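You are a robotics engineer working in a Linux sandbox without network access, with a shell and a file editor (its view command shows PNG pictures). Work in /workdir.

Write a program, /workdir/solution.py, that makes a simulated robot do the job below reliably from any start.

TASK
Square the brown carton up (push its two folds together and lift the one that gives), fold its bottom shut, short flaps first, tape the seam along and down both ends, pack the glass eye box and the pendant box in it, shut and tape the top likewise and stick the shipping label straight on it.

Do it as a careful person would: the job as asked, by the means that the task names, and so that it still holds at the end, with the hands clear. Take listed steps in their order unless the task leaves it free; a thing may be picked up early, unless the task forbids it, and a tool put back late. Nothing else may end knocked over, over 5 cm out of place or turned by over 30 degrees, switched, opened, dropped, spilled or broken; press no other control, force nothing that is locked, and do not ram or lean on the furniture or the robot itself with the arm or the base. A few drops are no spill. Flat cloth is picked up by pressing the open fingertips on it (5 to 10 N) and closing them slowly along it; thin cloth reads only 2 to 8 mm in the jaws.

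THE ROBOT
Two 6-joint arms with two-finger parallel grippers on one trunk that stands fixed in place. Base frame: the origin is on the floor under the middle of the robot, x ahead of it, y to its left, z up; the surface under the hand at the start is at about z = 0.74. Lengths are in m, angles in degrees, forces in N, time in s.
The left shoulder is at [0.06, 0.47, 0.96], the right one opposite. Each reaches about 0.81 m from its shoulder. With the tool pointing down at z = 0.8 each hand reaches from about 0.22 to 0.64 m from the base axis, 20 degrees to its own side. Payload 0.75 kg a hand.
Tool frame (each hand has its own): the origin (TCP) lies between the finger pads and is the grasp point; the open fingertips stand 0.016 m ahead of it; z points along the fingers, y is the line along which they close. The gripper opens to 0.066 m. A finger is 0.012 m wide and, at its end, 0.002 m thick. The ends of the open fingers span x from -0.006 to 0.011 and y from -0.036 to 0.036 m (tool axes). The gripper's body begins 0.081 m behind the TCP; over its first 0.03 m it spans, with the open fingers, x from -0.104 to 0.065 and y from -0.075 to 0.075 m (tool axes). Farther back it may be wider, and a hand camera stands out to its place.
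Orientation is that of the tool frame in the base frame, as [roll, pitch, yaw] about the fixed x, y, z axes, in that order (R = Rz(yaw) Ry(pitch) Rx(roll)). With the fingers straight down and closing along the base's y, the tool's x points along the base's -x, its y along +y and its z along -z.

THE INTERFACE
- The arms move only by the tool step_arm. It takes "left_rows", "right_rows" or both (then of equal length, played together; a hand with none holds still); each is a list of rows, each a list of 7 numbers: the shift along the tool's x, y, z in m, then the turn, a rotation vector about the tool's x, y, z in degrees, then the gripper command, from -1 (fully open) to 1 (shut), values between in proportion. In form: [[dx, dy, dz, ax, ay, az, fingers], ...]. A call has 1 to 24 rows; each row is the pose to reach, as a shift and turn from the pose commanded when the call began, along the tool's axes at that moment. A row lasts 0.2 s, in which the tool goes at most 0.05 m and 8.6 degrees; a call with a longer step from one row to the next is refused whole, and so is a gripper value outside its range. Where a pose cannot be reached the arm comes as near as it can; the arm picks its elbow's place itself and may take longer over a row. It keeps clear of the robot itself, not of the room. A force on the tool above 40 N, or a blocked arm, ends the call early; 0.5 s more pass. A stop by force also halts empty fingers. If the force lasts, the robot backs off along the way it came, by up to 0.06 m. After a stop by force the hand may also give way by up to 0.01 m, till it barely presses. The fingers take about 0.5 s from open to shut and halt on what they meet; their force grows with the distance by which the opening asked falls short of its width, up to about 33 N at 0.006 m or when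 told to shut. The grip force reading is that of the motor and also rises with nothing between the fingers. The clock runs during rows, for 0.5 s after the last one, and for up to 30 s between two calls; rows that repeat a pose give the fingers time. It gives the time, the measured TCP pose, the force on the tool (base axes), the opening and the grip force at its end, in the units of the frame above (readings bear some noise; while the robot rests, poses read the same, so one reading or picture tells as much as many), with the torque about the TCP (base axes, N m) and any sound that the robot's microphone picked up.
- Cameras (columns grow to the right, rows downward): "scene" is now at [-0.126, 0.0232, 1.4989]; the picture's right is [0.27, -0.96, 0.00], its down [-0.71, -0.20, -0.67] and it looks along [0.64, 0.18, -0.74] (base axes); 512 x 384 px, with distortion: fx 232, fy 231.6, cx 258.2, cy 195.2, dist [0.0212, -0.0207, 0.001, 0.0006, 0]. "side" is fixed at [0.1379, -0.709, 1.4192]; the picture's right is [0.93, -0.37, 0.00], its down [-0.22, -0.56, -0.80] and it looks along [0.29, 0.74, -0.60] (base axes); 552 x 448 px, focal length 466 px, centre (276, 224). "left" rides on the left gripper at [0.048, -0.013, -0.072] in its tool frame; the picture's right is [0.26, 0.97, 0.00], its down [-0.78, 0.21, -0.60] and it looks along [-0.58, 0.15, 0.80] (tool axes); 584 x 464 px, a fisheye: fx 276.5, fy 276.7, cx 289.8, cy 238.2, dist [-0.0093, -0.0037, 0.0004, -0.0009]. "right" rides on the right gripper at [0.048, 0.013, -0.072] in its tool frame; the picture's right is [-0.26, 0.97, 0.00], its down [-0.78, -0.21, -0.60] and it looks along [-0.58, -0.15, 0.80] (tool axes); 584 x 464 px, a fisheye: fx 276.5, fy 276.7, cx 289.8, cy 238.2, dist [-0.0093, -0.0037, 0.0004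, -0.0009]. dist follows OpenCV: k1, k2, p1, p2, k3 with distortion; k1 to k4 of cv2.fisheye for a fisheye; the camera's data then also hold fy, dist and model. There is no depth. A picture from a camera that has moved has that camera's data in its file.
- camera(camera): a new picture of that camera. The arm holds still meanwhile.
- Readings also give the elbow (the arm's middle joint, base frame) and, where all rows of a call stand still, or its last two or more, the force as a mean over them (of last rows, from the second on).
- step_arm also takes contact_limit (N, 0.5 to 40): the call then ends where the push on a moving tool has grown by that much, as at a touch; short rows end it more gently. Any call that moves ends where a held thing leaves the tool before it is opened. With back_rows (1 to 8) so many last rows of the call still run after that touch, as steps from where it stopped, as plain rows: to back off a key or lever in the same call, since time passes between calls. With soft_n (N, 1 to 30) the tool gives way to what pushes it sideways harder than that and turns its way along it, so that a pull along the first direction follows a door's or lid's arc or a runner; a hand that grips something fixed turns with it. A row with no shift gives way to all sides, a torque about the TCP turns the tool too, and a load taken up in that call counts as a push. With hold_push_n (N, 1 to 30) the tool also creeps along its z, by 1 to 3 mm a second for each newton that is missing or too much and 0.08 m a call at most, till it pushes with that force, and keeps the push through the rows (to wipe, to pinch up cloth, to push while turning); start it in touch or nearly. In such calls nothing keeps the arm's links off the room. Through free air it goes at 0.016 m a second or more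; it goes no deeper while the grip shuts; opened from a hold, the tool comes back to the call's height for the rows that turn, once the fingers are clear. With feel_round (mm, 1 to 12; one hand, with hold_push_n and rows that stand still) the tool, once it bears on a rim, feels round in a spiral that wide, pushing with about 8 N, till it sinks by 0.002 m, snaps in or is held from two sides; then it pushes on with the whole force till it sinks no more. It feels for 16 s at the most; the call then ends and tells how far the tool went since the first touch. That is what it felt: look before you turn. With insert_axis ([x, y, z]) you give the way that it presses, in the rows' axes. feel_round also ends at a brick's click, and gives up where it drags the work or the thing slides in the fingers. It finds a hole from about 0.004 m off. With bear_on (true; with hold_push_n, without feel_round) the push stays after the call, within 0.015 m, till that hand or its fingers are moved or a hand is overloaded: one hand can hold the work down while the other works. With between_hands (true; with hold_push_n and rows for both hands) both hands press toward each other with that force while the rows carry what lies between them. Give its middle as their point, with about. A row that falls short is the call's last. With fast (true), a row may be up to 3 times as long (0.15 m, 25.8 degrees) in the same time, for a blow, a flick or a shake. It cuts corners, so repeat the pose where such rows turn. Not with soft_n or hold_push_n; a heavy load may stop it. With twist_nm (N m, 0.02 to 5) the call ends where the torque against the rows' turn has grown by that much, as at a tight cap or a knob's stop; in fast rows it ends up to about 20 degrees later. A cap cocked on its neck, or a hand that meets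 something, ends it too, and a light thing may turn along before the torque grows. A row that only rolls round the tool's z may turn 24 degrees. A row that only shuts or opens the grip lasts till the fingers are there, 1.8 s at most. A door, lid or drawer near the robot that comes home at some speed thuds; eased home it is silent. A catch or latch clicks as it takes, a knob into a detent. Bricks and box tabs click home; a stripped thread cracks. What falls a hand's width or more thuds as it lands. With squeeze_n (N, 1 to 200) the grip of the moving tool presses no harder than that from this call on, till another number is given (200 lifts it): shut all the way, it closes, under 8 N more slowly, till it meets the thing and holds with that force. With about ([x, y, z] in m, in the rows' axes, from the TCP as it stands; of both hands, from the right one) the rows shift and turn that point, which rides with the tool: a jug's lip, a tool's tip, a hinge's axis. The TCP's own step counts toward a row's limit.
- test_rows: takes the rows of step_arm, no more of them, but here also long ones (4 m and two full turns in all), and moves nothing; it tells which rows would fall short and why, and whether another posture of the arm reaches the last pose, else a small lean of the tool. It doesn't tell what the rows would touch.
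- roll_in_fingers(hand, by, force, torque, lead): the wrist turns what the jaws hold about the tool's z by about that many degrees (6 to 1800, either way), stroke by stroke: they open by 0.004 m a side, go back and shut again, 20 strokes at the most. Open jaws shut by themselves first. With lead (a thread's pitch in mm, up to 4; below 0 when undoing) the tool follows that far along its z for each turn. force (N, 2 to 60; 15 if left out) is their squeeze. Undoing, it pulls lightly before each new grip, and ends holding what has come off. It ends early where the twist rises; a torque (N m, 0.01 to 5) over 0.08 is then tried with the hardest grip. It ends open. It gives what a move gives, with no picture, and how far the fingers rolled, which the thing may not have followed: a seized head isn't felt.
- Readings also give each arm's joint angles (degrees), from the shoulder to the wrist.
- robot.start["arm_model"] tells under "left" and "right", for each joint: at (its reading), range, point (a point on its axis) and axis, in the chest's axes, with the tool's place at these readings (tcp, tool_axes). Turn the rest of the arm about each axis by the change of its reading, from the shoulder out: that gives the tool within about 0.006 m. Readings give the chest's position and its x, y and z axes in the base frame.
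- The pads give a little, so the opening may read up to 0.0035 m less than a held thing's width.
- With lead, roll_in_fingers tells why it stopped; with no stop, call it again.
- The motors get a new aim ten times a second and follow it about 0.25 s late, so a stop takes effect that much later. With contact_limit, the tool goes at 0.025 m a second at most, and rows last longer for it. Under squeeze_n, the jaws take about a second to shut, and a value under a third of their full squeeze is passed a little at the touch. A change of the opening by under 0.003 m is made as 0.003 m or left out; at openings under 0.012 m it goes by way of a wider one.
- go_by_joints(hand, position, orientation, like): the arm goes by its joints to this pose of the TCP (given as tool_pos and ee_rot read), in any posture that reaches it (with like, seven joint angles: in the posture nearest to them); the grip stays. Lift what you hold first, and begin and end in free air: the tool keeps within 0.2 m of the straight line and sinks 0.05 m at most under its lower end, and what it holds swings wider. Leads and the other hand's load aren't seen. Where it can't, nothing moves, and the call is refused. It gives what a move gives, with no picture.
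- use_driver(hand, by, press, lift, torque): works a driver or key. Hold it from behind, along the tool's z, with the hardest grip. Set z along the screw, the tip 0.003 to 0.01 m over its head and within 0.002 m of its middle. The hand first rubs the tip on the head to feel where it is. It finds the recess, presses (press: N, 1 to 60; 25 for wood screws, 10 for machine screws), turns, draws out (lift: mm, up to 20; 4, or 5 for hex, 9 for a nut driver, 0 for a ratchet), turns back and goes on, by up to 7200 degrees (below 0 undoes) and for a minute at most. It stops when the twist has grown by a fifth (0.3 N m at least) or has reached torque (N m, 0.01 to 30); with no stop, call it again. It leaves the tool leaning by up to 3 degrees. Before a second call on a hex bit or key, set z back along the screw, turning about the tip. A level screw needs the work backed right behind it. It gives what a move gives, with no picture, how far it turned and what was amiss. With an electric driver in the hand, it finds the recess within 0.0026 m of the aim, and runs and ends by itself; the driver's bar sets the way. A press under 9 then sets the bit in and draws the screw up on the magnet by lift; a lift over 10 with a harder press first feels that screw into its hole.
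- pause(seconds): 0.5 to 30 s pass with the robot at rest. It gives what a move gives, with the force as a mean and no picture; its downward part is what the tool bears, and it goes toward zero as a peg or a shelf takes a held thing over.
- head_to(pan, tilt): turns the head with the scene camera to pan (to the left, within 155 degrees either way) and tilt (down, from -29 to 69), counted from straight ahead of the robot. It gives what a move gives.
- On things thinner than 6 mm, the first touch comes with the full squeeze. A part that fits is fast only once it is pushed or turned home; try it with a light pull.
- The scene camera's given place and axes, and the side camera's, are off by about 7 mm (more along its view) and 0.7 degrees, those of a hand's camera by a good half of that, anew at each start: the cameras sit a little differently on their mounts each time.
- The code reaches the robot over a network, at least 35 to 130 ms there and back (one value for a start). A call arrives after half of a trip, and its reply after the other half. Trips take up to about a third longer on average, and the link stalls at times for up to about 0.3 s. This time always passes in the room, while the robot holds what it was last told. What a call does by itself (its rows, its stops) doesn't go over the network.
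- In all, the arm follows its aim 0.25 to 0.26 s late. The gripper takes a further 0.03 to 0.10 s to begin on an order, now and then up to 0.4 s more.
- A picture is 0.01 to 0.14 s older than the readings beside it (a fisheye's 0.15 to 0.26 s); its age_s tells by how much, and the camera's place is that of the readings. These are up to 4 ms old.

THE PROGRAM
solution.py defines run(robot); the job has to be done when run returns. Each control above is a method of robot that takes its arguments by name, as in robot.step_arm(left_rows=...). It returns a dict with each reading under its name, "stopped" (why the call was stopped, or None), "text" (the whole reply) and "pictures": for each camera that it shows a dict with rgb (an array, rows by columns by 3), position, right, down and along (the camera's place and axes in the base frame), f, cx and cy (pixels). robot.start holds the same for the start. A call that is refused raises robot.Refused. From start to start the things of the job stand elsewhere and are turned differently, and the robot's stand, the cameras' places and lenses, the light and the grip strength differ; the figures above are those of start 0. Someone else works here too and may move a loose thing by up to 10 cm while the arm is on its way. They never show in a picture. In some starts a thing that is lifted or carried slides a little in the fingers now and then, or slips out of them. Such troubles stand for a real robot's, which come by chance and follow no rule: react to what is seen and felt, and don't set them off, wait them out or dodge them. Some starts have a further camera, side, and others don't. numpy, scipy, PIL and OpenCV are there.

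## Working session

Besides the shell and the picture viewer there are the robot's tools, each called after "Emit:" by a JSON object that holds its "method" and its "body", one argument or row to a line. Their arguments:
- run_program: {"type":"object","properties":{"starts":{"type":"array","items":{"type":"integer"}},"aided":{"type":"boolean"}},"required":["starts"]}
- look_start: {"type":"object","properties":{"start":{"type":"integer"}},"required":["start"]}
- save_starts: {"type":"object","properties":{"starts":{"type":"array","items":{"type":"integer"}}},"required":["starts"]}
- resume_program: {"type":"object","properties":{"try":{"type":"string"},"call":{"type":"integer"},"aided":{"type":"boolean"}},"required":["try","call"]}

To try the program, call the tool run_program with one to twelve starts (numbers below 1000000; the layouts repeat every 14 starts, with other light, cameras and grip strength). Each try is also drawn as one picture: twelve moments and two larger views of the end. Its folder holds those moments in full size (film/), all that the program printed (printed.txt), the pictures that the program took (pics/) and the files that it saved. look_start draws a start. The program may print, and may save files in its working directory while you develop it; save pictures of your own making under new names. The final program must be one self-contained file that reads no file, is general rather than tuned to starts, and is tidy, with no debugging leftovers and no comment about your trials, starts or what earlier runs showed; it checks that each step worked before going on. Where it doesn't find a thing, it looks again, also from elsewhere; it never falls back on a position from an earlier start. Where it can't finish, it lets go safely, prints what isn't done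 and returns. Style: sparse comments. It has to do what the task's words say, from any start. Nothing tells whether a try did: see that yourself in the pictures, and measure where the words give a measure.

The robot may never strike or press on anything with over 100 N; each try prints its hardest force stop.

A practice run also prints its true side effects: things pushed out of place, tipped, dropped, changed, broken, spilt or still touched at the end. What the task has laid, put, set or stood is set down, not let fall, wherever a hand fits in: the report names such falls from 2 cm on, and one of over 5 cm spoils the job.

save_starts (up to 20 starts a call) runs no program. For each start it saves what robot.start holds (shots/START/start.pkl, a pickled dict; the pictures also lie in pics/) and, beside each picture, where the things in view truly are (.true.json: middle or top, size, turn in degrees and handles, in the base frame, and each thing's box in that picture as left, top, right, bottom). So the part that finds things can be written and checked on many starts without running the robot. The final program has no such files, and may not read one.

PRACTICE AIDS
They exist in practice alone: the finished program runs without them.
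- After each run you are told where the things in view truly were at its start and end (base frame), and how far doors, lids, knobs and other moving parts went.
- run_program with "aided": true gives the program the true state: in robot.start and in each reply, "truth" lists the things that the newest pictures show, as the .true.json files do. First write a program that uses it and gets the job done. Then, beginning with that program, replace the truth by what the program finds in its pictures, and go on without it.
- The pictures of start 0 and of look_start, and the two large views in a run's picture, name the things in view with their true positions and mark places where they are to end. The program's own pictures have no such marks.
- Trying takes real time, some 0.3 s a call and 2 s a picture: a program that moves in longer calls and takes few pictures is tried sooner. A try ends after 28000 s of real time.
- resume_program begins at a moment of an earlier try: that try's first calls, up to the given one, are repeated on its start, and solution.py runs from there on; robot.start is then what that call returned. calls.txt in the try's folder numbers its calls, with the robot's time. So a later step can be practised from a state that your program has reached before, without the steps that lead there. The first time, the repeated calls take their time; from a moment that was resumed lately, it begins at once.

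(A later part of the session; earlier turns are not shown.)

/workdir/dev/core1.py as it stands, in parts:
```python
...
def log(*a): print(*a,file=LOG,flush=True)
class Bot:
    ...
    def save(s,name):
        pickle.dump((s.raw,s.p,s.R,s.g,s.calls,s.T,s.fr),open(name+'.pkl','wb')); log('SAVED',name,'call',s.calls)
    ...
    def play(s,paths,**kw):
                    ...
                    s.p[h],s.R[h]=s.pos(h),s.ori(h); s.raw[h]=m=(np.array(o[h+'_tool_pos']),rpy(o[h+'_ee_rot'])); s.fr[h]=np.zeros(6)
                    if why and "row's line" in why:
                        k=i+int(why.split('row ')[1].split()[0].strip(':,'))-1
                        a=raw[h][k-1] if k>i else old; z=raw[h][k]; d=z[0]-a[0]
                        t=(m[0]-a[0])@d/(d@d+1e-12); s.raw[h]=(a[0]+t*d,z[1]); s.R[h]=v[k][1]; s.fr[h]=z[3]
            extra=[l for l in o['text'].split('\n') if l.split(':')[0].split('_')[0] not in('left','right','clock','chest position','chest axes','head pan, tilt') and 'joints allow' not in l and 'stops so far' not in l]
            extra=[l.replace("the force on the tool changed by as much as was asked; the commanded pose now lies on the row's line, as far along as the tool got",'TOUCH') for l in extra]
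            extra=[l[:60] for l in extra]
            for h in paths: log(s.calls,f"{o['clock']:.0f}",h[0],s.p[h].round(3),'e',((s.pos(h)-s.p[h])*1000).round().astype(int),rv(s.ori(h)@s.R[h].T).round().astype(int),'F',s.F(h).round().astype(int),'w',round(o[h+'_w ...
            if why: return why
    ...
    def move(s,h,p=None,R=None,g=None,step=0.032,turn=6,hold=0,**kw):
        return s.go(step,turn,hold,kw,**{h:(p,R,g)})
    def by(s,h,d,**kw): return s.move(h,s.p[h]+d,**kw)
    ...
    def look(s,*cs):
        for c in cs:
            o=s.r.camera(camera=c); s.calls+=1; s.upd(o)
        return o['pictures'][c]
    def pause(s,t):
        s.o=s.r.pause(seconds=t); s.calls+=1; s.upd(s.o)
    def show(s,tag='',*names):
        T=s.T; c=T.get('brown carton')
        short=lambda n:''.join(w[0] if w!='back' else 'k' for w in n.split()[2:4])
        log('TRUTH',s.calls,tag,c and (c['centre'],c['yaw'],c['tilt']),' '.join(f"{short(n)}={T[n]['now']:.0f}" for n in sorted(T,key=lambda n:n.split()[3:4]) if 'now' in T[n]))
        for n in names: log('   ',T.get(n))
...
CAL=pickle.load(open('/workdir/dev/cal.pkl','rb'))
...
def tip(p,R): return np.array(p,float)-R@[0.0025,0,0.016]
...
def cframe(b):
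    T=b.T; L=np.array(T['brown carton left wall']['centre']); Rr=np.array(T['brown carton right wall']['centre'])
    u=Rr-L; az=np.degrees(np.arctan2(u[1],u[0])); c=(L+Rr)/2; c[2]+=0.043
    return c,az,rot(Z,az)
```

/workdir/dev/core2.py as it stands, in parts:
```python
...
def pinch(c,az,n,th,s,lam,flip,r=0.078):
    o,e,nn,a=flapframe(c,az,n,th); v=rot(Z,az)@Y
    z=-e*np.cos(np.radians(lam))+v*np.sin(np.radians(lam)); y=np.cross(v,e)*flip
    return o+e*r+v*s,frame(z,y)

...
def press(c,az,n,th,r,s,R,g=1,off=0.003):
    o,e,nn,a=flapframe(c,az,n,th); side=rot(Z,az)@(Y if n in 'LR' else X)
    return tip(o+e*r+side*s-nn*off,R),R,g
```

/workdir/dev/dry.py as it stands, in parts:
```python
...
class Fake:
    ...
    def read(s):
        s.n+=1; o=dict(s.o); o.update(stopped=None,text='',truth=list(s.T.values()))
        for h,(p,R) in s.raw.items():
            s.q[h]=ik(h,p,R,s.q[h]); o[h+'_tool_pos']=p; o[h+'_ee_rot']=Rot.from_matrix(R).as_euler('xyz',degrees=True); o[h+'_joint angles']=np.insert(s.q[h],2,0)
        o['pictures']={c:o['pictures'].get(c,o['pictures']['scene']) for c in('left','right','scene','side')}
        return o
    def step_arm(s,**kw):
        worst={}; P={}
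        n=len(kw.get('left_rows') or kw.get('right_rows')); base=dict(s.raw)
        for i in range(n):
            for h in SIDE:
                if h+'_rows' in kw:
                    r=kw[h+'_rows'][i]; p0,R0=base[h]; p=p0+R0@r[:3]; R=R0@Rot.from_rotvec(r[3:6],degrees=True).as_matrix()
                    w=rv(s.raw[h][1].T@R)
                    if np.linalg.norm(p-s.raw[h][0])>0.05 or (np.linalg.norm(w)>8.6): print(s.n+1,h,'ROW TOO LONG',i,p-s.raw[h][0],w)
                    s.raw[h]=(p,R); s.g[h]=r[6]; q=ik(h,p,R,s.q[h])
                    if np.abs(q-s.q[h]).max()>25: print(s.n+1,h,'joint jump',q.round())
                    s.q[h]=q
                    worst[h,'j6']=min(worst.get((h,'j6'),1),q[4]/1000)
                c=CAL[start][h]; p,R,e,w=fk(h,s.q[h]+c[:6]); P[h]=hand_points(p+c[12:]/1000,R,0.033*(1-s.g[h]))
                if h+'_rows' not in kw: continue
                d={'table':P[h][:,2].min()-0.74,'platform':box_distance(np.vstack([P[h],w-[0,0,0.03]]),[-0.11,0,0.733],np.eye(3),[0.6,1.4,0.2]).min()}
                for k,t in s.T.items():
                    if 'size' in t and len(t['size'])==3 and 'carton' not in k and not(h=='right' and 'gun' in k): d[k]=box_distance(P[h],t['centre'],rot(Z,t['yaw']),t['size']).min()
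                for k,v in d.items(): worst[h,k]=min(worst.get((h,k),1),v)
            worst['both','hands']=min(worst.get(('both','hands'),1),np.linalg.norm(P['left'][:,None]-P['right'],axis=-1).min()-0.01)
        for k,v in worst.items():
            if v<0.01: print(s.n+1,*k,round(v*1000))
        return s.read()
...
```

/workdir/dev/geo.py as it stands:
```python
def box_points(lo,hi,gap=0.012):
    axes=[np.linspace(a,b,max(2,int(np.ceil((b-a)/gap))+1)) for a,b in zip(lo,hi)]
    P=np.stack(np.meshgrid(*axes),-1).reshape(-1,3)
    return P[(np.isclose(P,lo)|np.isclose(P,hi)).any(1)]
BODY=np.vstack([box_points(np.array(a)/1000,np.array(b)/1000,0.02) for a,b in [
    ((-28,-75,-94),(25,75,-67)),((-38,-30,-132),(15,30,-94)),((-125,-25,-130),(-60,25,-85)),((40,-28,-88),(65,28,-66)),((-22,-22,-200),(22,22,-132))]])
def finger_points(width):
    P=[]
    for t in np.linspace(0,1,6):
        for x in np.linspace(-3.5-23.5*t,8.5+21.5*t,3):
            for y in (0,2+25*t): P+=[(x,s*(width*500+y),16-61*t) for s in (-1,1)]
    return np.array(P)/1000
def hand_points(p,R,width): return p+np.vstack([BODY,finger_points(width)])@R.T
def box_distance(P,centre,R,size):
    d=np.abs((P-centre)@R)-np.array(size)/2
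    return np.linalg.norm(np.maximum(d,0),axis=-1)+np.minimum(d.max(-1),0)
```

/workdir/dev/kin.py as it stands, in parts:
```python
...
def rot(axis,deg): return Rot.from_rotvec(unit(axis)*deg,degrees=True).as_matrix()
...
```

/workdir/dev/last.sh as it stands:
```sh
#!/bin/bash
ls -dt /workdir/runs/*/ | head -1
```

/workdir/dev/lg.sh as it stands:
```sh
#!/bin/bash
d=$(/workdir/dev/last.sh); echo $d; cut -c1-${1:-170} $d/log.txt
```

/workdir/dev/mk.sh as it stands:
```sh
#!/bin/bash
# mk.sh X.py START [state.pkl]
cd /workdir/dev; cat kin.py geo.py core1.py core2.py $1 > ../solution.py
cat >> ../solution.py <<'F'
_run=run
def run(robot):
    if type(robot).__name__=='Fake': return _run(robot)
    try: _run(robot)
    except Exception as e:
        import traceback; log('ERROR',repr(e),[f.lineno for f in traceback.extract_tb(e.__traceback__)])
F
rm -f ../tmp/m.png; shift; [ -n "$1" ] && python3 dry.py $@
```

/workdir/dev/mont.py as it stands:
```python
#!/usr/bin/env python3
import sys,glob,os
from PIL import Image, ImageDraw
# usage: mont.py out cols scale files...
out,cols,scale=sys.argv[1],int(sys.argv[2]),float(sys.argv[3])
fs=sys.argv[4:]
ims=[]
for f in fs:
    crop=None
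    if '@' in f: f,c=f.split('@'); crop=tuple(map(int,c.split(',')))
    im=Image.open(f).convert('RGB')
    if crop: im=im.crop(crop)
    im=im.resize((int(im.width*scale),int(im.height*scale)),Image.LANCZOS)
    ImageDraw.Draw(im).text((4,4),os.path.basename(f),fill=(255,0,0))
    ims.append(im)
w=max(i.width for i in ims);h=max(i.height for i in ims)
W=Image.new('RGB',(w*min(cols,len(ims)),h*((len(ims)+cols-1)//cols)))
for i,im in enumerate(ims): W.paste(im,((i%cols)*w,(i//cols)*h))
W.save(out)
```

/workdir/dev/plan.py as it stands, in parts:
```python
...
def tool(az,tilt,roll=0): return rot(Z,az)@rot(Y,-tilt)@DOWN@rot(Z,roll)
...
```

```bash
cd /workdir && dev/lg.sh 130; d=$(dev/last.sh); python3 dev/mont.py tmp/m.png 3 1.4 $(for f in $d/pics/*scene.png; do echo $f@160,110,440,310; done)
```

```text
/workdir/runs/029_start1/
TRUTH 92  ([0.374, -0.117, 0.876], -48.0, 90) lb=85 fb=1 kb=-2 rb=87 lt=1 ft=2 kt=2 rt=0 lw=88 kw=92 rw=88
93 246 r [ 0.43  -0.074  0.927] e [ 14 -13   9] [ 0 -1 -1] F [-3 -8  6] w 65.7
94 247 l [0.335 0.028 1.035] e [ 5  5 -3] [0 1 0] F [ 2 -5 -1] w 0.0
TRUTH 95 straddle ([0.381, -0.1, 0.876], -48.0, 90) lb=88 fb=8 kb=-1 rb=89 lt=1 ft=-3 kt=5 rt=0 lw=88 kw=92 rw=88
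    (array([ 0.453, -0.039,  0.919]), np.float64(-47.65419551340662))
96 249 l [0.496 0.11  1.055] e [ 4 10 -2] [0 1 0] F [-4  2 -1] w 0.0
97 250 l [0.496 0.11  1.   ] e [5 9 1] [0 1 0] F [1 0 2] w 0.0
98 254 l [0.416 0.037 0.931] e [5 5 9] [-1  0  1] F [ 0 -1  5] w 0.0
TRUTH 99 K90 ([0.38, -0.1, 0.876], -48.0, 90) lb=90 fb=8 kb=88 rb=90 lt=1 ft=-3 kt=5 rt=0 lw=88 kw=92 rw=88
    (array([ 0.4525, -0.039 ,  0.919 ]), np.float64(-47.85291131078636))
SAVED K call 99
100 255 r [ 0.45  -0.096  0.947] e [ 1 -1 -2] [0 0 0] F [-1  0 -3] w 33.1
101 256 r [ 0.47  -0.118  1.052] e [0 0 1] [0 0 0] F [-5 -4 -2] w 0.0
TRUTH 102 off ([0.386, -0.105, 0.876], -46.0, 90) lb=90 fb=2 kb=89 rb=90 lt=1 ft=0 kt=3 rt=0 lw=88 kw=92 rw=88
    (array([ 0.455, -0.041,  0.919]), np.float64(-45.37943670141898))
103 258 r [ 0.401 -0.178  1.059] e [-1  0 -2] [0 0 0] F [4 3 1] w 0.0
104 259 r [ 0.401 -0.178  1.004] e [-2 -1  3] [0 0 0] F [1 0 3] w 0.0
105 263 r [ 0.476 -0.104  0.935] e [ 0 -2  3] [0 0 0] F [ 0 -1  2] w 0.0
TRUTH 106 F90 ([0.48, -0.093, 0.876], -23.0, 90) lb=86 fb=2 kb=48 rb=89 lt=1 ft=0 kt=2 rt=0 lw=88 kw=92 rw=88
    (array([ 0.5195, -0.0075,  0.919 ]), np.float64(-22.846655262221994))
SAVED F call 106
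ERROR Refused('row 1 steps farther than a row can; nothing moved') [257, 253, 95, 67, 53]
```

View /workdir/tmp/m.png

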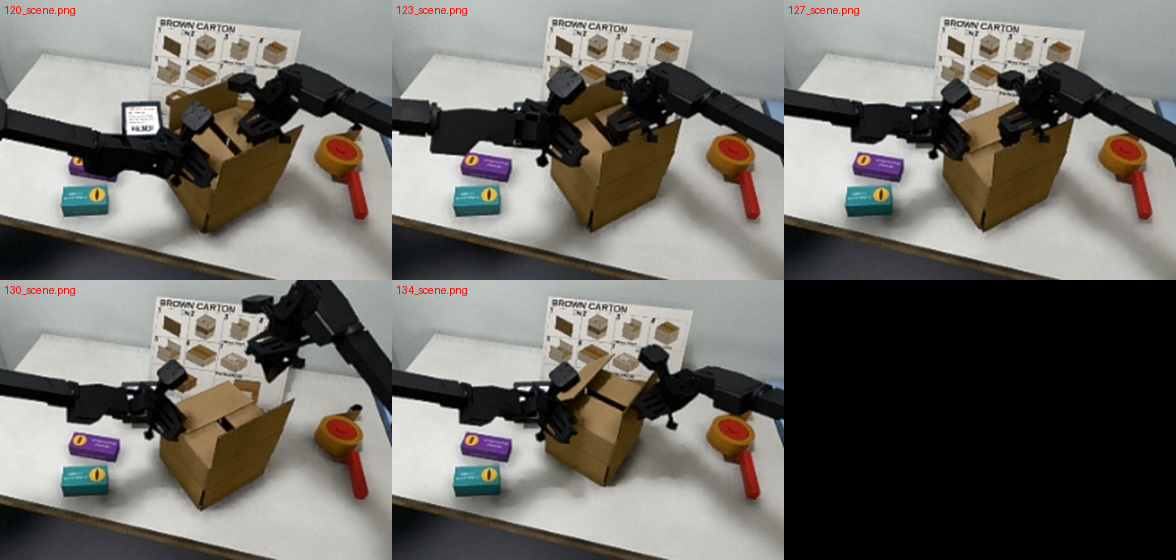

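```bash
cd /workdir
cat > dev/e11.py <<'E'
def run(robot):
    b=Bot(robot,CAL[1],'/workdir/runs/028_start1/prefold.pkl'); b.show()
    def see(tag): b.look('scene'); b.show(tag); log('   ',cframe(b)[0],round(cframe(b)[1])); return cframe(b)
    def path(h,P): b.move(h,*P[0]); return b.play({h:P[1:]})
    c,az,Q=cframe(b); V=-0.008
    Rr=lambda t:Q@rot(Y,20*(95-t)/75)@tool(90,2)
    b.by('right',-0.03*b.R['right'][:,2]); b.move('right',*press(c,az,'R',25,0.13,V,Rr(20),off=0.025))
    path('right',[press(c,az,'R',t,0.07,V,Rr(t)) for t in np.linspace(5,95,14)]); c,az,Q=see('R90')
    b.move('left',*pinch(c,az,'L',0,0.02,5,-1)); b.move('left',*pinch(c,az,'L',-10,0.02,5,-1),-0.6,hold=2); b.by('left',-0.055*b.R['left'][:,2]); c,az,Q=see('Lfree')
    Rl=Q@tool(0,52); b.move('left',*press(c,az,'L',-10,0.13,V,Rl,off=0.03))
    path('left',[press(c,az,'L',t,0.075-0.025*max(0,t/95),V,Rl) for t in np.linspace(-30,95,18)]); c,az,Q=see('L90')
    b.save('short'); P=[]; p0=Q.T@(b.p['right']-c); log(p0)
    for t in np.linspace(0,1,8):
        R=Q@rot(Y,6*np.sin(np.pi*t)**0.5)@tool(90,2); w=0.066*t
        P.append((tip(c+Q@[p0[0]+(0.035-p0[0])*t,p0[1]+(V-p0[1])*t,-0.008],R)-R[:,1]*np.sign(R[:,1]@Q[:,0])*w/2,R,1-2*t))
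    b.play({'right':P+[P[-1]]*2})
    b.by('left',Q@[-0.06,0,0.11]); c,az,Q=see('straddle')
    RK=lambda t:Q@rot(X,-15*(90-t)/90)@tool(0,48)
    b.move('left',*press(c,az,'K',0,0.125,-0.07,RK(0),off=0.035))
    path('left',[press(c,az,'K',t,0.075,-0.07,RK(t)) for t in np.linspace(-25,55,12)]); c,az,Q=see('K55')
    b.move('right',b.p['right']+Q@[0.03,-0.005,0.02],g=0); b.move('right',b.p['right']+Q@[0.03,0,0.105],g=1)
    path('left',[press(c,az,'K',t,0.075-0.01*(t-55)/45,-0.07,RK(t)) for t in np.linspace(55,100,7)]); c,az,Q=see('K90')
    b.save('K'); RF=Q@tool(90,25)
    b.move('right',*press(c,az,'F',0,0.125,0.025,RF,off=0.035))
    path('right',[press(c,az,'F',t,0.075,0.025,RF) for t in np.linspace(-25,92,16)]); c,az,Q=see('F90')
    b.save('F'); P=[]; p0=Q.T@(b.p['left']+b.R['left']@[0.0025,0,0.016]-c); log(p0)
    for t in np.linspace(0,1,8):
        R=Q@rot(X,-8*np.sin(np.pi*t)**0.5)@tool(0,48); w=0.066*t
        P.append((tip(c+Q@[p0[0],p0[1]+(0.033-p0[1])*t,-0.006],R)-R[:,1]*np.sign(R[:,1]@Q[:,1])*w/2,R,1-2*t))
    b.play({'left':P+[P[-1]]*2}); b.by('right',Q@[0.03,-0.06,0.1]); see('held'); b.save('held')
E
dev/mk.sh e11.py 1 028_start1/prefold.pkl
```

```text
81 0 r [ 0.457 -0.1    1.043] e [-2 -1  3] [0 0 0] F [0 0 0] w 66.1 
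DRY FAIL RuntimeError('limit right [ 0.4791 -0.1071  1.0562] None') [264, 238] <FrameSummary file <string>, line 88 in play>
```

```bash
cd /workdir && sed -i 's/Rr=lambda t:Q@rot(Y,20\*(95-t)\/75)@tool(90,2)/Rr=lambda t:Q@rot(Y,15*(95-t)\/75)@tool(90,2+20*(95-t)\/75)/; s/b.move(.right.,b.p\[.right.\]+Q@\[0.03,0,0.105\],g=1)/b.move("right",b.p["right"]+Q@[0.03,0,0.105],Q@tool(90,15),g=1)/' dev/e11.py; dev/mk.sh e11.py 1 028_start1/prefold.pkl
```

```text
94 both hands 8
95 both hands 10
99 both hands -2
dry ok
```

```bash
cd /workdir && cat tmp/dry/log.txt | grep -E "^(9[0-9]|10[0-9]) " | cut -c1-60; python3 - <<'E'
import re
s=open('/workdir/dev/dry.py').read()
s=s.replace("""worst['both','hands']=min(worst.get(('both','hands'),1),np.linalg.norm(P['left'][:,None]-P['right'],axis=-1).min()-0.01)""","""D=np.linalg.norm(P['left'][:,None]-P['right'],axis=-1)
            if D.min()-0.01<worst.get(('both','hands'),1):
                worst['both','hands']=D.min()-0.01; a,c=np.unravel_index(D.argmin(),D.shape); L=np.vstack([BODY,finger_points(0.03)]); who=(i,(L[a]*1000).round(),(L[c]*1000).round())""").replace("if v<0.01: print(s.n+1,*k,round(v*1000))","if v<0.01: print(s.n+1,*k,round(v*1000),*(who if k[0]=='both' else ()))")
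open('/workdir/dev/dry.py','w').write(s)
E
dev/mk.sh e11.py 1 028_start1/prefold.pkl
```

```text
90 0 l [0.282 0.038 1.051] e [-1  2  5] [0 0 0] F [0 0 0] w 
91 0 l [0.292 0.031 0.991] e [ 0  1 -1] [0 0 0] F [0 0 0] w 
92 0 l [ 0.365 -0.023  0.926] e [-1  1  0] [0 0 0] F [0 0 0]
94 0 r [ 0.422 -0.063  0.928] e [-1  0  6] [ 0 -1  0] F [0 0
95 0 l [0.316 0.013 1.036] e [-1  2  7] [-1  0  0] F [0 0 0]
97 0 l [0.438 0.097 1.057] e [1 0 4] [0 0 0] F [0 0 0] w 66.
98 0 l [0.438 0.098 0.999] e [ 0  1 -1] [0 0 0] F [0 0 0] w 
99 0 l [0.38  0.02  0.978] e [ 0 -1  4] [0 0 0] F [0 0 0] w 
101 0 r [ 0.443 -0.084  0.948] e [ 1  0 10] [ 1 -1  0] F [0 
102 0 r [ 0.467 -0.102  1.053] e [-1 -1  9] [ 1 -1  0] F [0 
103 0 l [0.38  0.02  0.978] e [ 0 -1  4] [0 0 0] F [0 0 0] w
104 0 l [0.377 0.014 0.924] e [-1  1  0] [0 0 0] F [0 0 0] w
106 0 r [ 0.365 -0.179  1.061] e [-1 -1  1] [0 0 0] F [0 0 0
107 0 r [ 0.365 -0.178  1.002] e [-1 -1 -3] [0 0 0] F [0 0 0
108 0 r [ 0.43  -0.09   0.936] e [-2  0 -5] [0 0 0] F [0 0 0
94 both hands 8 7 [-76.  25. -85.] [-28.  75. -94.]
95 both hands 10 0 [ -4. -17.  16.] [  2.  37. -33.]
99 both hands -2 10 [-13. -27.  -8.] [-28.  75. -67.]
dry ok
```

```bash
cd /workdir && sed -i "s/0.075,-0.07,RK/0.068,-0.078,RK/; s/0.125,-0.07,RK/0.125,-0.078,RK/; s/0.075-0.01\*(t-55)\/45,-0.07,/0.068,-0.078,/" dev/e11.py; dev/mk.sh e11.py 1 028_start1/prefold.pkl
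```

```text
94 both hands 8 7 [-76.  25. -85.] [-28.  75. -94.]
95 both hands 10 0 [ -4. -17.  16.] [  2.  37. -33.]
99 both hands 8 10 [-13. -27.  -8.] [-28.  75. -67.]
dry ok
```

Emit:
{"method": "resume_program", "body": {
  "try": "028_start1",
  "call": 80,
  "aided": true
}}

```text
start 1: the program ran to its end; ended at 265 s after 30 calls; force stops 0; side effects: carton back is still touched; carton front bottom is still touched; picture: runs/030_start1/film.png
truly, at the start (base frame, m): brown carton middle [0.39, -0.009, 0.742], turned -88.0 degrees; glass eye box middle [0.313, 0.257, 0.765], turned 107.0 degrees; brown carton inside top [0.352, -0.01, 0.836], turned -88.0 degrees; pendant box middle [0.423, 0.271, 0.76], turned -88.0 degrees; shipping label middle [0.579, 0.175, 0.815], turned -74.0 degrees; brown carton left bottom flap middle [0.303, 0.001, 0.749], turned to 0.0 degrees (shut 90.0, open 0.0); brown carton front bottom flap middle [0.299, -0.012, 0.742], turned to 0.0 degrees (shut 90.0, open 0.0); brown carton left wall middle [0.389, 0.004, 0.749], turned to 2.0 degrees (shut 90.0, open 0.0); brown carton back bottom flap middle [0.306, -0.197, 0.752], turned to 0.0 degrees (shut 90.0, open 0.0); brown carton back wall middle [0.396, -0.193, 0.752], turned to 178.0 degrees (shut 90.0, open 0.0); brown carton left top flap middle [0.475, 0.007, 0.749], turned to 0.0 degrees (shut 90.0, open 0.0); brown carton front top flap middle [0.48, -0.005, 0.742], turned to 0.0 degrees (shut 90.0, open 0.0); brown carton back top flap middle [0.486, -0.19, 0.752], turned to 0.0 degrees (shut 90.0, open 0.0); label feeder middle [0.604, 0.182, 0.777], turned -74.0 degrees
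truly, at the end (base frame, m): brown carton middle [0.489, -0.13, 0.876], turned 14.0 degrees; glass eye box middle [0.313, 0.257, 0.765], turned 107.0 degrees; brown carton inside top [0.466, -0.037, 0.912], turned 14.0 degrees; pendant box middle [0.423, 0.271, 0.76], turned -88.0 degrees; shipping label middle [0.579, 0.175, 0.815], turned -74.0 degrees; brown carton front bottom flap middle [0.487, -0.123, 0.966], turned to 5.8 degrees (shut 90.0, open 0.0); brown carton back wall middle [0.443, 0.054, 0.872], turned to 90.1 degrees (shut 90.0, open 0.0); brown carton back bottom flap middle [0.444, 0.051, 0.962], turned to 5.7 degrees (shut 90.0, open 0.0); brown carton left bottom flap middle [0.404, -0.052, 0.931], turned to 68.1 degrees (shut 90.0, open 0.0); brown carton left wall middle [0.362, -0.064, 0.874], turned to 89.9 degrees (shut 90.0, open 0.0); brown carton back top flap middle [0.447, 0.039, 0.785], turned to 16.6 degrees (shut 90.0, open 0.0); brown carton right bottom flap middle [0.527, -0.022, 0.931], turned to 68.1 degrees (shut 90.0, open 0.0); brown carton front top flap middle [0.489, -0.131, 0.786], turned to 0.6 degrees (shut 90.0, open 0.0); brown carton left top flap middle [0.363, -0.066, 0.788], turned to -0.4 degrees (shut 90.0, open 0.0); brown carton right wall middle [0.57, -0.012, 0.874], turned to 89.9 degrees (shut 90.0, open 0.0); brown carton right top flap middle [0.57, -0.014, 0.788], turned to 0.5 degrees (shut 90.0, open 0.0)
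truly, parts that move: brown carton left bottom flap turns from 90 (shut) to 0 (open) degrees: 0 at the start, -41.1 to 93.9 on the way, 68.1 at the end; brown carton front bottom flap turns from 90 (shut) to 0 (open) degrees: 0 at the start, 0 to 5.8 on the way, 5.8 at the end; brown carton left wall turns from 90 (shut) to 0 (open) degrees: 2 at the start, 2 to 91.6 on the way, 89.9 at the end; brown carton back bottom flap turns from 90 (shut) to 0 (open) degrees: 0 at the start, -1.4 to 35.1 on the way, 5.7 at the end; brown carton back wall turns from 90 (shut) to 0 (open) degrees: 178 at the start, 88.4 to 178 on the way, 90.1 at the end; brown carton left top flap turns from 90 (shut) to 0 (open) degrees: 0 at the start, -0.4 to 0.7 on the way, -0.4 at the end; brown carton front top flap turns from 90 (shut) to 0 (open) degrees: 0 at the start, 0 to 1.8 on the way, 0.6 at the end; brown carton back top flap turns from 90 (shut) to 0 (open) degrees: 0 at the start, -0.5 to 16.6 on the way, 16.6 at the end
```

```bash
cd /workdir && dev/lg.sh 130; d=$(dev/last.sh); python3 dev/mont.py tmp/m.png 4 1.1 $(for f in $d/pics/*scene.png; do echo $f@160,110,440,310; done | tail -8)
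```

```text
/workdir/runs/030_start1/
TRUTH 80  ([0.364, -0.13, 0.877], -36.0, 90) lb=-32 fb=0 kb=-0 rb=20 lt=1 ft=1 kt=0 rt=0 lw=87 kw=93 rw=87
81 223 r [ 0.457 -0.1    1.043] e [ 0 -3 -6] [0 0 0] F [3 3 0] w 52.4
82 225 r [ 0.48  -0.113  1.06 ] e [ 1 -6 -1] [0 0 0] F [-5 -2 -2] w 0.0
83 227 r [ 0.504 -0.131  1.001] e [ 0 -5 -3] [0 0 0] F [2 1 2] w 0.0
84 230 r [ 0.45  -0.083  0.929] e [ 7 -7  4] [ 0 -1 -1] F [-3 -5  2] w 0.0
TRUTH 85 R90 ([0.367, -0.13, 0.876], -37.0, 90) lb=-32 fb=0 kb=-1 rb=93 lt=1 ft=1 kt=1 rt=0 lw=88 kw=92 rw=88
    [ 0.4255 -0.056   0.919 ] -37
86 232 l [0.352 0.024 0.993] e [ 4  6 -2] [0 1 0] F [-6  8 -5] w 2.7
87 233 l [0.341 0.032 0.992] e [ 5  5 -5] [0 1 1] F [ 5 -7  1] w 52.4
88 234 l [0.331 0.034 1.046] e [ 5  5 -6] [1 1 1] F [ 0  0 -2] w 52.4
TRUTH 89 Lfree ([0.368, -0.127, 0.876], -38.0, 90) lb=-10 fb=0 kb=-1 rb=93 lt=1 ft=0 kt=1 rt=0 lw=90 kw=90 rw=90
    [ 0.426 -0.052  0.919] -38
90 238 l [0.287 0.047 1.05 ] e [ 5  5 -4] [1 1 1] F [ 1 -5  1] w 0.0
91 239 l [0.297 0.039 0.99 ] e [5 6 3] [0 1 1] F [ 0 -1  2] w 0.0
92 243 l [ 0.368 -0.016  0.925] e [6 4 8] [-1  0  1] F [0 0 6] w 0.0
TRUTH 93 L90 ([0.368, -0.126, 0.876], -38.0, 90) lb=90 fb=0 kb=-1 rb=94 lt=1 ft=0 kt=1 rt=0 lw=90 kw=90 rw=90
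    [ 0.426  -0.0525  0.919 ] -38
SAVED short call 93
[ 0.0378 -0.0095  0.01  ]
94 246 r [ 0.424 -0.059  0.927] e [ 9 -9  1] [ 0  0 -1] F [6 4 3] w 64.6
95 247 l [0.32  0.02  1.035] e [ 5  5 -7] [1 1 0] F [ 2 -3 -1] w 0.0
TRUTH 96 straddle ([0.363, -0.122, 0.876], -38.0, 90) lb=94 fb=0 kb=-1 rb=98 lt=1 ft=0 kt=1 rt=0 lw=90 kw=90 rw=90
    [ 0.422  -0.0485  0.919 ] -38
97 249 l [0.434 0.11  1.056] e [ 4  8 -3] [0 1 1] F [-3  2 -2] w 0.0
98 250 l [0.432 0.108 0.991] e [ 3  7 -1] [0 1 0] F [0 0 2] w 0.0
99 253 l [0.378 0.038 0.973] e [20 18  6] [0 0 3] F [0 7 4] w 0.0
TRUTH 100 K55 ([0.363, -0.123, 0.876], -38.0, 90) lb=93 fb=0 kb=35 rb=97 lt=1 ft=1 kt=1 rt=0 lw=89 kw=91 rw=89
    [ 0.4225 -0.0495  0.919 ] -38
101 254 r [ 0.444 -0.081  0.947] e [ 3 -5 -2] [0 0 0] F [6 5 0] w 32.7
102 256 r [ 0.468 -0.099  1.052] e [ 2 -4 -7] [0 0 0] F [ 1  0 -2] w 0.0
103 257 l [0.378 0.037 0.973] e [5 7 1] [0 1 1] F [-2  4  1] w 0.0
104 258 l [0.369 0.025 0.923] e [6 7 1] [0 1 1] F [ 0 -1  2] w 0.0
TRUTH 105 K90 ([0.365, -0.172, 0.876], -17.0, 90) lb=68 fb=0 kb=11 rb=88 lt=1 ft=2 kt=-0 rt=0 lw=88 kw=92 rw=88
    [ 0.396 -0.083  0.919] -17
SAVED K call 105
106 260 r [ 0.38  -0.218  1.06 ] e [ 2 -4 -3] [0 0 0] F [4 2 1] w 0.0
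107 261 r [ 0.38  -0.217  1.001] e [ 0 -5  1] [0 0 0] F [0 1 2] w 0.0
108 265 r [ 0.413 -0.113  0.935] e [ 33 -38  13] [ 0 -2 -4] F [  2 -18  15] w 0.0
TRUTH 109 F90 ([0.489, -0.13, 0.876], 14.0, 91) lb=68 fb=6 kb=6 rb=68 lt=-0 ft=1 kt=17 rt=0 lw=90 kw=90 rw=90
    [ 0.466 -0.038  0.917] 14
SAVED F call 109
[-0.0725  0.077  -0.0069]
ERROR Refused('row 1 steps farther than a row can; nothing moved') [265, 261, 95, 67, 53]
```

View /workdir/tmp/m.png

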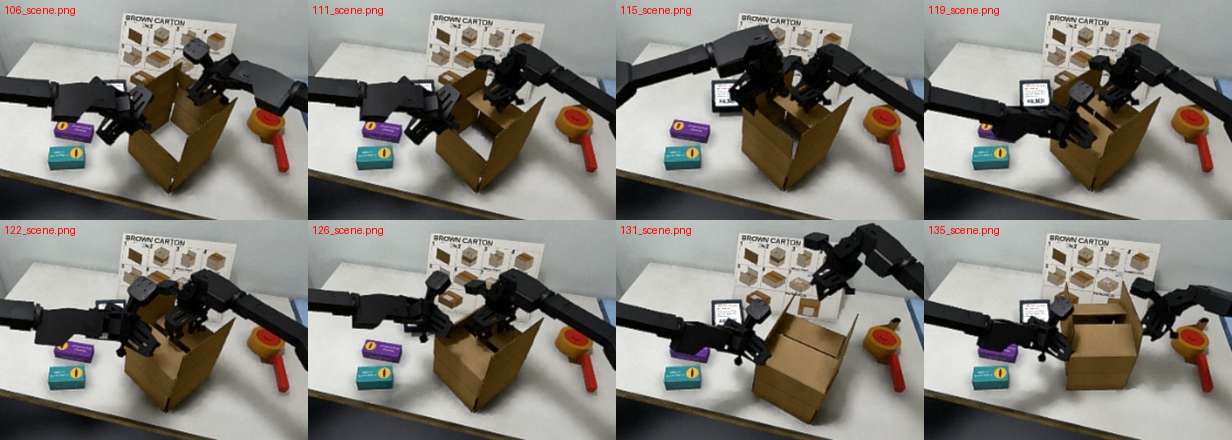

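```bash
cd /workdir && d=$(dev/last.sh); python3 dev/mont.py tmp/m.png 2 4 $d/pics/122_scene.png@240,120,390,260 $d/pics/126_scene.png@240,120,390,260; ls shots/1/pics shots/0/pics; grep -l side shots/*/pics/*side.json | wc -l
```

```text
shots/0/pics:
000_left.json
000_left.png
000_left.true.json
000_right.json
000_right.png
000_right.true.json
000_scene.json
000_scene.png
000_scene.true.json
000_side.json
000_side.png
000_side.true.json

shots/1/pics:
000_left.json
000_left.png
000_left.true.json
000_right.json
000_right.png
000_right.true.json
000_scene.json
000_scene.png
000_scene.true.json
000_side.json
000_side.png
000_side.true.json
0
```

View /workdir/tmp/m.png

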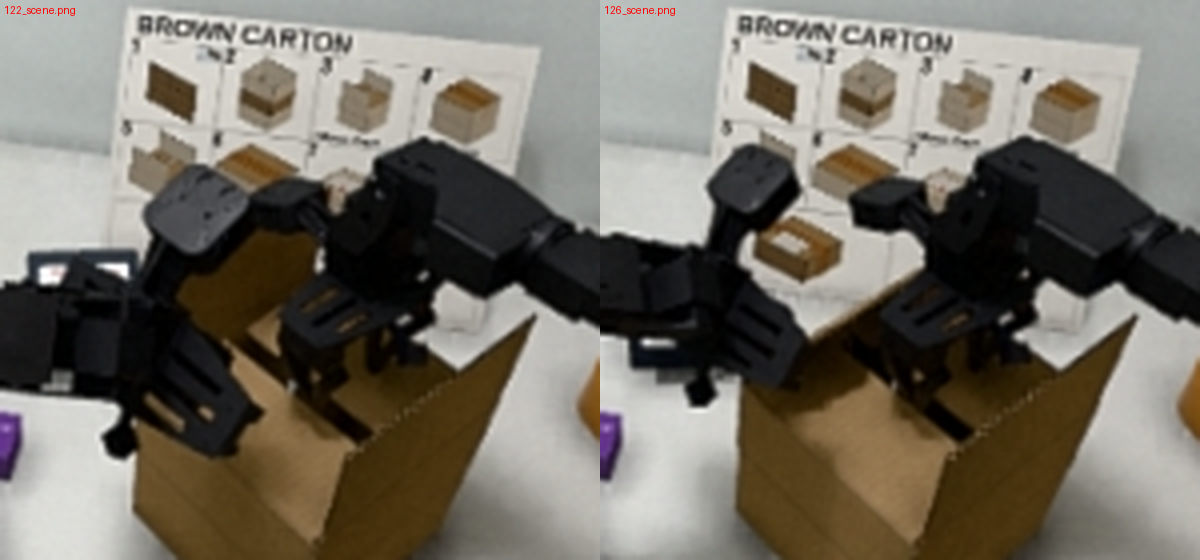

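```bash
cd /workdir
sed -i "s/'w',round(o\[h+'_width'\]\*1000,1),/'M',np.round(o[h+'_moment'],1),'w',round(o[h+'_width']*1000,1),/" dev/core1.py
cat >> dev/core2.py <<'E'
def see(b,tag,cam='scene'):
    b.look(cam); b.show(tag); c,az,Q=cframe(b); log('   ',c,round(az)); return c,az,Q
def path(b,h,P,**kw):
    b.move(h,*P[0]); return b.play({h:P[1:]},**kw)
E
cat > dev/e12.py <<'E'
def run(robot):
    b=Bot(robot,CAL[1],'/workdir/runs/029_start1/K.pkl'); c,az,Q=cframe(b)
    b.move('right',b.p['right']+Q@[0.03,0,0.02],g=0); b.move('right',b.p['right']+Q@[0.03,0,0.105],g=1)
    b.by('left',[0,0,-0.006]); c,az,Q=see(b,'off'); RF=Q@tool(105,25)
    b.move('right',*press(c,az,'F',0,0.125,0.015,RF,off=0.035))
    path(b,'right',[press(c,az,'F',t,0.075,0.015,RF) for t in np.linspace(-25,0,4)])
    for t in (15,30,45,60,75,93):
        b.move('right',*press(c,az,'F',t,0.075,0.015,RF),step=0.007); b.look('scene'); b.show(t)
    c,az,Q=see(b,'F90'); b.save('F'); P=[]; p0=Q.T@(b.p['left']+b.R['left']@[0.0025,0,0.016]-c); log(p0)
    for t in np.linspace(0,1,8):
        R=Q@rot(X,-8*np.sin(np.pi*t)**0.5)@tool(0,52-4*t); w=0.066*t
        P.append((tip(c+Q@[p0[0],p0[1]+(0.033-p0[1])*t,-0.006],R)-R[:,1]*np.sign(R[:,1]@Q[:,1])*w/2,R,1-2*t))
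    path(b,'left',P+[P[-1]]*2); b.by('right',Q@[0.03,-0.06,0.1]); see(b,'held'); b.look('side'); b.save('held')
E
dev/mk.sh e12.py 1 029_start1/K.pkl
```

```text
102 left j6 6
120 left j6 6
121 left joint jump [ 51.  20. 104.  16.   6. -13.]
121 left joint jump [ 56.  21. 100. -30.  13.  32.]
121 left j6 6
dry ok
```

Emit:
{"method": "resume_program", "body": {
  "try": "029_start1",
  "call": 99,
  "aided": true
}}

```text
start 1: the program ran to its end; ended at 275 s after 25 calls; force stops 0; side effects: none; picture: runs/031_start1/film.png
truly, at the start (base frame, m): brown carton middle [0.39, -0.009, 0.742], turned -88.0 degrees; glass eye box middle [0.313, 0.257, 0.765], turned 107.0 degrees; brown carton inside top [0.352, -0.01, 0.836], turned -88.0 degrees; pendant box middle [0.423, 0.271, 0.76], turned -88.0 degrees; shipping label middle [0.579, 0.175, 0.815], turned -74.0 degrees; brown carton left bottom flap middle [0.303, 0.001, 0.749], turned to 0.0 degrees (shut 90.0, open 0.0); brown carton front bottom flap middle [0.299, -0.012, 0.742], turned to 0.0 degrees (shut 90.0, open 0.0); brown carton left wall middle [0.389, 0.004, 0.749], turned to 2.0 degrees (shut 90.0, open 0.0); brown carton back bottom flap middle [0.306, -0.197, 0.752], turned to 0.0 degrees (shut 90.0, open 0.0); brown carton back wall middle [0.396, -0.193, 0.752], turned to 178.0 degrees (shut 90.0, open 0.0); brown carton left top flap middle [0.475, 0.007, 0.749], turned to 0.0 degrees (shut 90.0, open 0.0); brown carton front top flap middle [0.48, -0.005, 0.742], turned to 0.0 degrees (shut 90.0, open 0.0); brown carton back top flap middle [0.486, -0.19, 0.752], turned to 0.0 degrees (shut 90.0, open 0.0); label feeder middle [0.604, 0.182, 0.777],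 turned -74.0 degrees
truly, at the end (base frame, m): brown carton middle [0.489, -0.074, 0.876], turned -28.0 degrees; glass eye box middle [0.313, 0.257, 0.765], turned 107.0 degrees; brown carton inside top [0.533, 0.009, 0.914], turned -28.0 degrees; pendant box middle [0.423, 0.271, 0.76], turned -88.0 degrees; shipping label middle [0.579, 0.175, 0.815], turned -74.0 degrees; brown carton left wall middle [0.442, 0.058, 0.876], turned to 88.0 degrees (shut 90.0, open 0.0); brown carton left bottom flap middle [0.482, 0.034, 0.919], turned to 85.7 degrees (shut 90.0, open 0.0); brown carton front bottom flap middle [0.489, -0.073, 0.967], turned to 1.2 degrees (shut 90.0, open 0.0); brown carton left top flap middle [0.442, 0.058, 0.79], turned to 0.6 degrees (shut 90.0, open 0.0); brown carton back bottom flap middle [0.567, 0.058, 0.951], turned to 48.6 degrees (shut 90.0, open 0.0); brown carton back wall middle [0.583, 0.089, 0.876], turned to 92.0 degrees (shut 90.0, open 0.0); brown carton right bottom flap middle [0.589, -0.02, 0.917], turned to 88.9 degrees (shut 90.0, open 0.0); brown carton back top flap middle [0.583, 0.088, 0.786], turned to 1.8 degrees (shut 90.0, open 0.0); brown carton front top flap middle [0.488, -0.075, 0.786], turned to -0.8 degrees (shut 90.0, open 0.0); label feeder middle [0.604, 0.182, 0.777], turned -74.0 degrees; brown carton right top flap middle [0.63, -0.043, 0.79], turned to 0.0 degrees (shut 90.0, open 0.0)
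truly, parts that move: brown carton left bottom flap turns from 90 (shut) to 0 (open) degrees: 0 at the start, 0 to 89.8 on the way, 85.7 at the end; brown carton front bottom flap turns from 90 (shut) to 0 (open) degrees: 0 at the start, 0 to 8 on the way, 1.2 at the end; brown carton left wall turns from 90 (shut) to 0 (open) degrees: 2 at the start, 2 to 88.1 on the way, 88 at the end; brown carton back bottom flap turns from 90 (shut) to 0 (open) degrees: 0 at the start, -1.5 to 90.1 on the way, 48.6 at the end; brown carton back wall turns from 90 (shut) to 0 (open) degrees: 178 at the start, 91.9 to 178 on the way, 92 at the end; brown carton left top flap turns from 90 (shut) to 0 (open) degrees: 0 at the start, 0 to 0.6 on the way, 0.6 at the end; brown carton front top flap turns from 90 (shut) to 0 (open) degrees: 0 at the start, -6.2 to 1.9 on the way, -0.8 at the end; brown carton back top flap turns from 90 (shut) to 0 (open) degrees: 0 at the start, 0 to 10.5 on the way, 1.8 at the end
```

```bash
cd /workdir && dev/lg.sh 130; d=$(dev/last.sh); python3 dev/mont.py tmp/m.png 3 1.3 $(for f in $d/pics/*scene.png; do echo $f@160,110,440,310; done | tail -2) $d/pics/*side.png@150,100,430,300
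```

```text
/workdir/runs/031_start1/
100 255 r [ 0.45  -0.096  0.947] e [ 1 -1 -2] [0 0 0] F [ 0  0 -1] M [ 0.1 -0.1 -0. ] w 33.1
101 257 r [ 0.47  -0.118  1.052] e [0 0 3] [0 0 0] F [-2 -1  1] M [-0. -0.  0.] w 0.0
102 257 l [0.416 0.037 0.925] e [ 5  4 12] [-1  0  0] F [-1  0  9] M [0. 0. 0.] w 0.0
TRUTH 103 off ([0.386, -0.105, 0.876], -46.0, 90) lb=90 fb=2 kb=90 rb=90 lt=1 ft=0 kt=3 rt=0 lw=88 kw=92 rw=88
    [ 0.455 -0.041  0.919] -45
104 259 r [ 0.372 -0.146  1.06 ] e [-1  0  0] [-1  0  0] F [4 3 1] M [-0.1  0.   0. ] w 0.0
105 260 r [ 0.372 -0.146  1.001] e [-2  0  4] [ 0 -1  0] F [0 0 2] M [-0.   0.1  0. ] w 0.0
106 261 r [ 0.394 -0.124  1.01 ] e [-2 -1  2] [0 0 0] F [-3 -3 -1] M [ 0.1 -0.   0. ] w 0.0
107 262 r [ 0.408 -0.11   1.008] e [-1 -2  2] [0 0 0] F [-4 -4  0] M [ 0.1 -0.   0. ] w 0.0
TRUTH 108 15 ([0.409, -0.103, 0.876], -41.0, 90) lb=90 fb=4 kb=90 rb=90 lt=1 ft=-1 kt=8 rt=0 lw=88 kw=92 rw=88
109 264 r [ 0.421 -0.097  1.001] e [-1 -2  1] [0 0 0] F [-4 -4 -1] M [ 0.  -0.1 -0. ] w 0.0
TRUTH 110 30 ([0.445, -0.105, 0.876], -30.0, 90) lb=90 fb=4 kb=90 rb=90 lt=1 ft=-1 kt=9 rt=0 lw=88 kw=92 rw=88
111 265 r [ 0.433 -0.086  0.99 ] e [ 0 -2  2] [0 0 0] F [-4 -3  0] M [-0.1  0.1  0. ] w 0.0
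TRUTH 112 45 ([0.476, -0.097, 0.876], -27.0, 90) lb=86 fb=2 kb=50 rb=89 lt=1 ft=-1 kt=2 rt=0 lw=88 kw=92 rw=88
113 266 r [ 0.442 -0.077  0.975] e [ 0 -2  2] [0 0 0] F [-3 -4  0] M [-0.1  0.1  0. ] w 0.0
TRUTH 114 60 ([0.48, -0.086, 0.876], -28.0, 90) lb=86 fb=2 kb=49 rb=89 lt=1 ft=-1 kt=2 rt=0 lw=88 kw=92 rw=88
115 268 r [ 0.448 -0.071  0.957] e [ 0 -1  2] [0 0 0] F [-4 -3  0] M [-0.1  0.1  0. ] w 0.0
TRUTH 116 75 ([0.484, -0.078, 0.876], -28.0, 90) lb=86 fb=2 kb=49 rb=89 lt=1 ft=-1 kt=2 rt=0 lw=88 kw=92 rw=88
117 269 r [ 0.45  -0.069  0.934] e [-1 -1  2] [0 0 0] F [0 0 0] M [-0.1  0.1  0. ] w 0.0
TRUTH 118 93 ([0.486, -0.075, 0.876], -28.0, 90) lb=86 fb=2 kb=49 rb=89 lt=1 ft=-1 kt=2 rt=0 lw=88 kw=92 rw=88
TRUTH 119 F90 ([0.486, -0.075, 0.876], -28.0, 90) lb=86 fb=2 kb=49 rb=89 lt=1 ft=-1 kt=2 rt=0 lw=88 kw=92 rw=88
    [0.533 0.006 0.919] -28
SAVED F call 119
[-0.1072 -0.0323 -0.0054]
120 271 l [0.414 0.034 0.925] e [2 8 0] [0 1 0] F [-2  4  0] M [ 0.   0.  -0.1] w 0.0
121 273 l [0.43  0.062 0.926] e [2 8 0] [0 1 0] F [-2  4  0] M [-0.1  0.  -0. ] w 66.1
122 275 r [ 0.448 -0.136  1.034] e [ 0 -1 -4] [0 0 0] F [ 0  1 -2] M [-0.  -0.1 -0. ] w 0.0
TRUTH 123 held ([0.489, -0.074, 0.876], -28.0, 90) lb=86 fb=1 kb=49 rb=89 lt=1 ft=-1 kt=2 rt=0 lw=88 kw=92 rw=88
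    [0.536  0.0075 0.919 ] -28
SAVED held call 124Traceback (most recent call last):
  File "/workdir/dev/mont.py", line 11, in <module>
    im=Image.open(f).convert('RGB')
       ~~~~~~~~~~^^^
    fp = builtins.open(filename, "rb")
FileNotFoundError: [Errno 2] No such file or directory: '/workdir/runs/031_start1//pics/*side.png'
```

View /workdir/tmp/m.png

```text
The path /workdir/tmp/m.png does not exist. Please provide a valid path.
```

```bash
cd /workdir
cat > dev/e13.py <<'E'
def run(robot):
    b=Bot(robot,CAL[1],'/workdir/runs/029_start1/K.pkl'); c,az,Q=cframe(b)
    b.move('right',b.p['right']+Q@[0.03,0,0.02],g=0); b.move('right',b.p['right']+Q@[0.03,0,0.06],g=1)
    c,az,Q=see(b,'off'); R=Q@tool(90,12)
    b.move('right',tip(c+Q@[0.025,0.02,0.04],R),R); b.move('right',tip(c+Q@[0.025,0.02,-0.007],R),R,step=0.01); b.by('left',[0,0,0.03]); see(b,'pressed')
    b.by('right',Q@[-0.02,0,0],step=0.004); see(b,'drag'); b.by('right',Q@[-0.02,0,0],step=0.004); see(b,'drag'); b.pause(4); see(b,'wait')
    b.by('right',Q@[0.04,0,0],step=0.04); c,az,Q=see(b,'fast')
    R=Q@tool(0,45); b.move('left',tip(c+Q@[-0.055,0.03,0.03],R),R); b.move('left',tip(c+Q@[-0.055,0.03,-0.009],R),R,step=0.01); see(b,'both')
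    b.by('left',Q@[-0.03,0,0],step=0.004); see(b,'ldrag'); b.pause(4); see(b,'wait'); b.by('left',[0,0,0],hold=2)
E
dev/mk.sh e13.py 1 029_start1/K.pkl
```

```text
107 both hands 0 5 [-13. -27.  -8.] [-10.  75. -67.]
109 both hands -3 1 [-13. -27.  -8.] [-10.  75. -67.]
113 both hands 7 0 [-13. -27.  -8.] [-10.  75. -67.]
115 both hands 9 1 [-18. -32. -21.] [-10.  75. -67.]
116 both hands 9 3 [-92.  -8. -85.] [-28.  75. -94.]
dry ok
```

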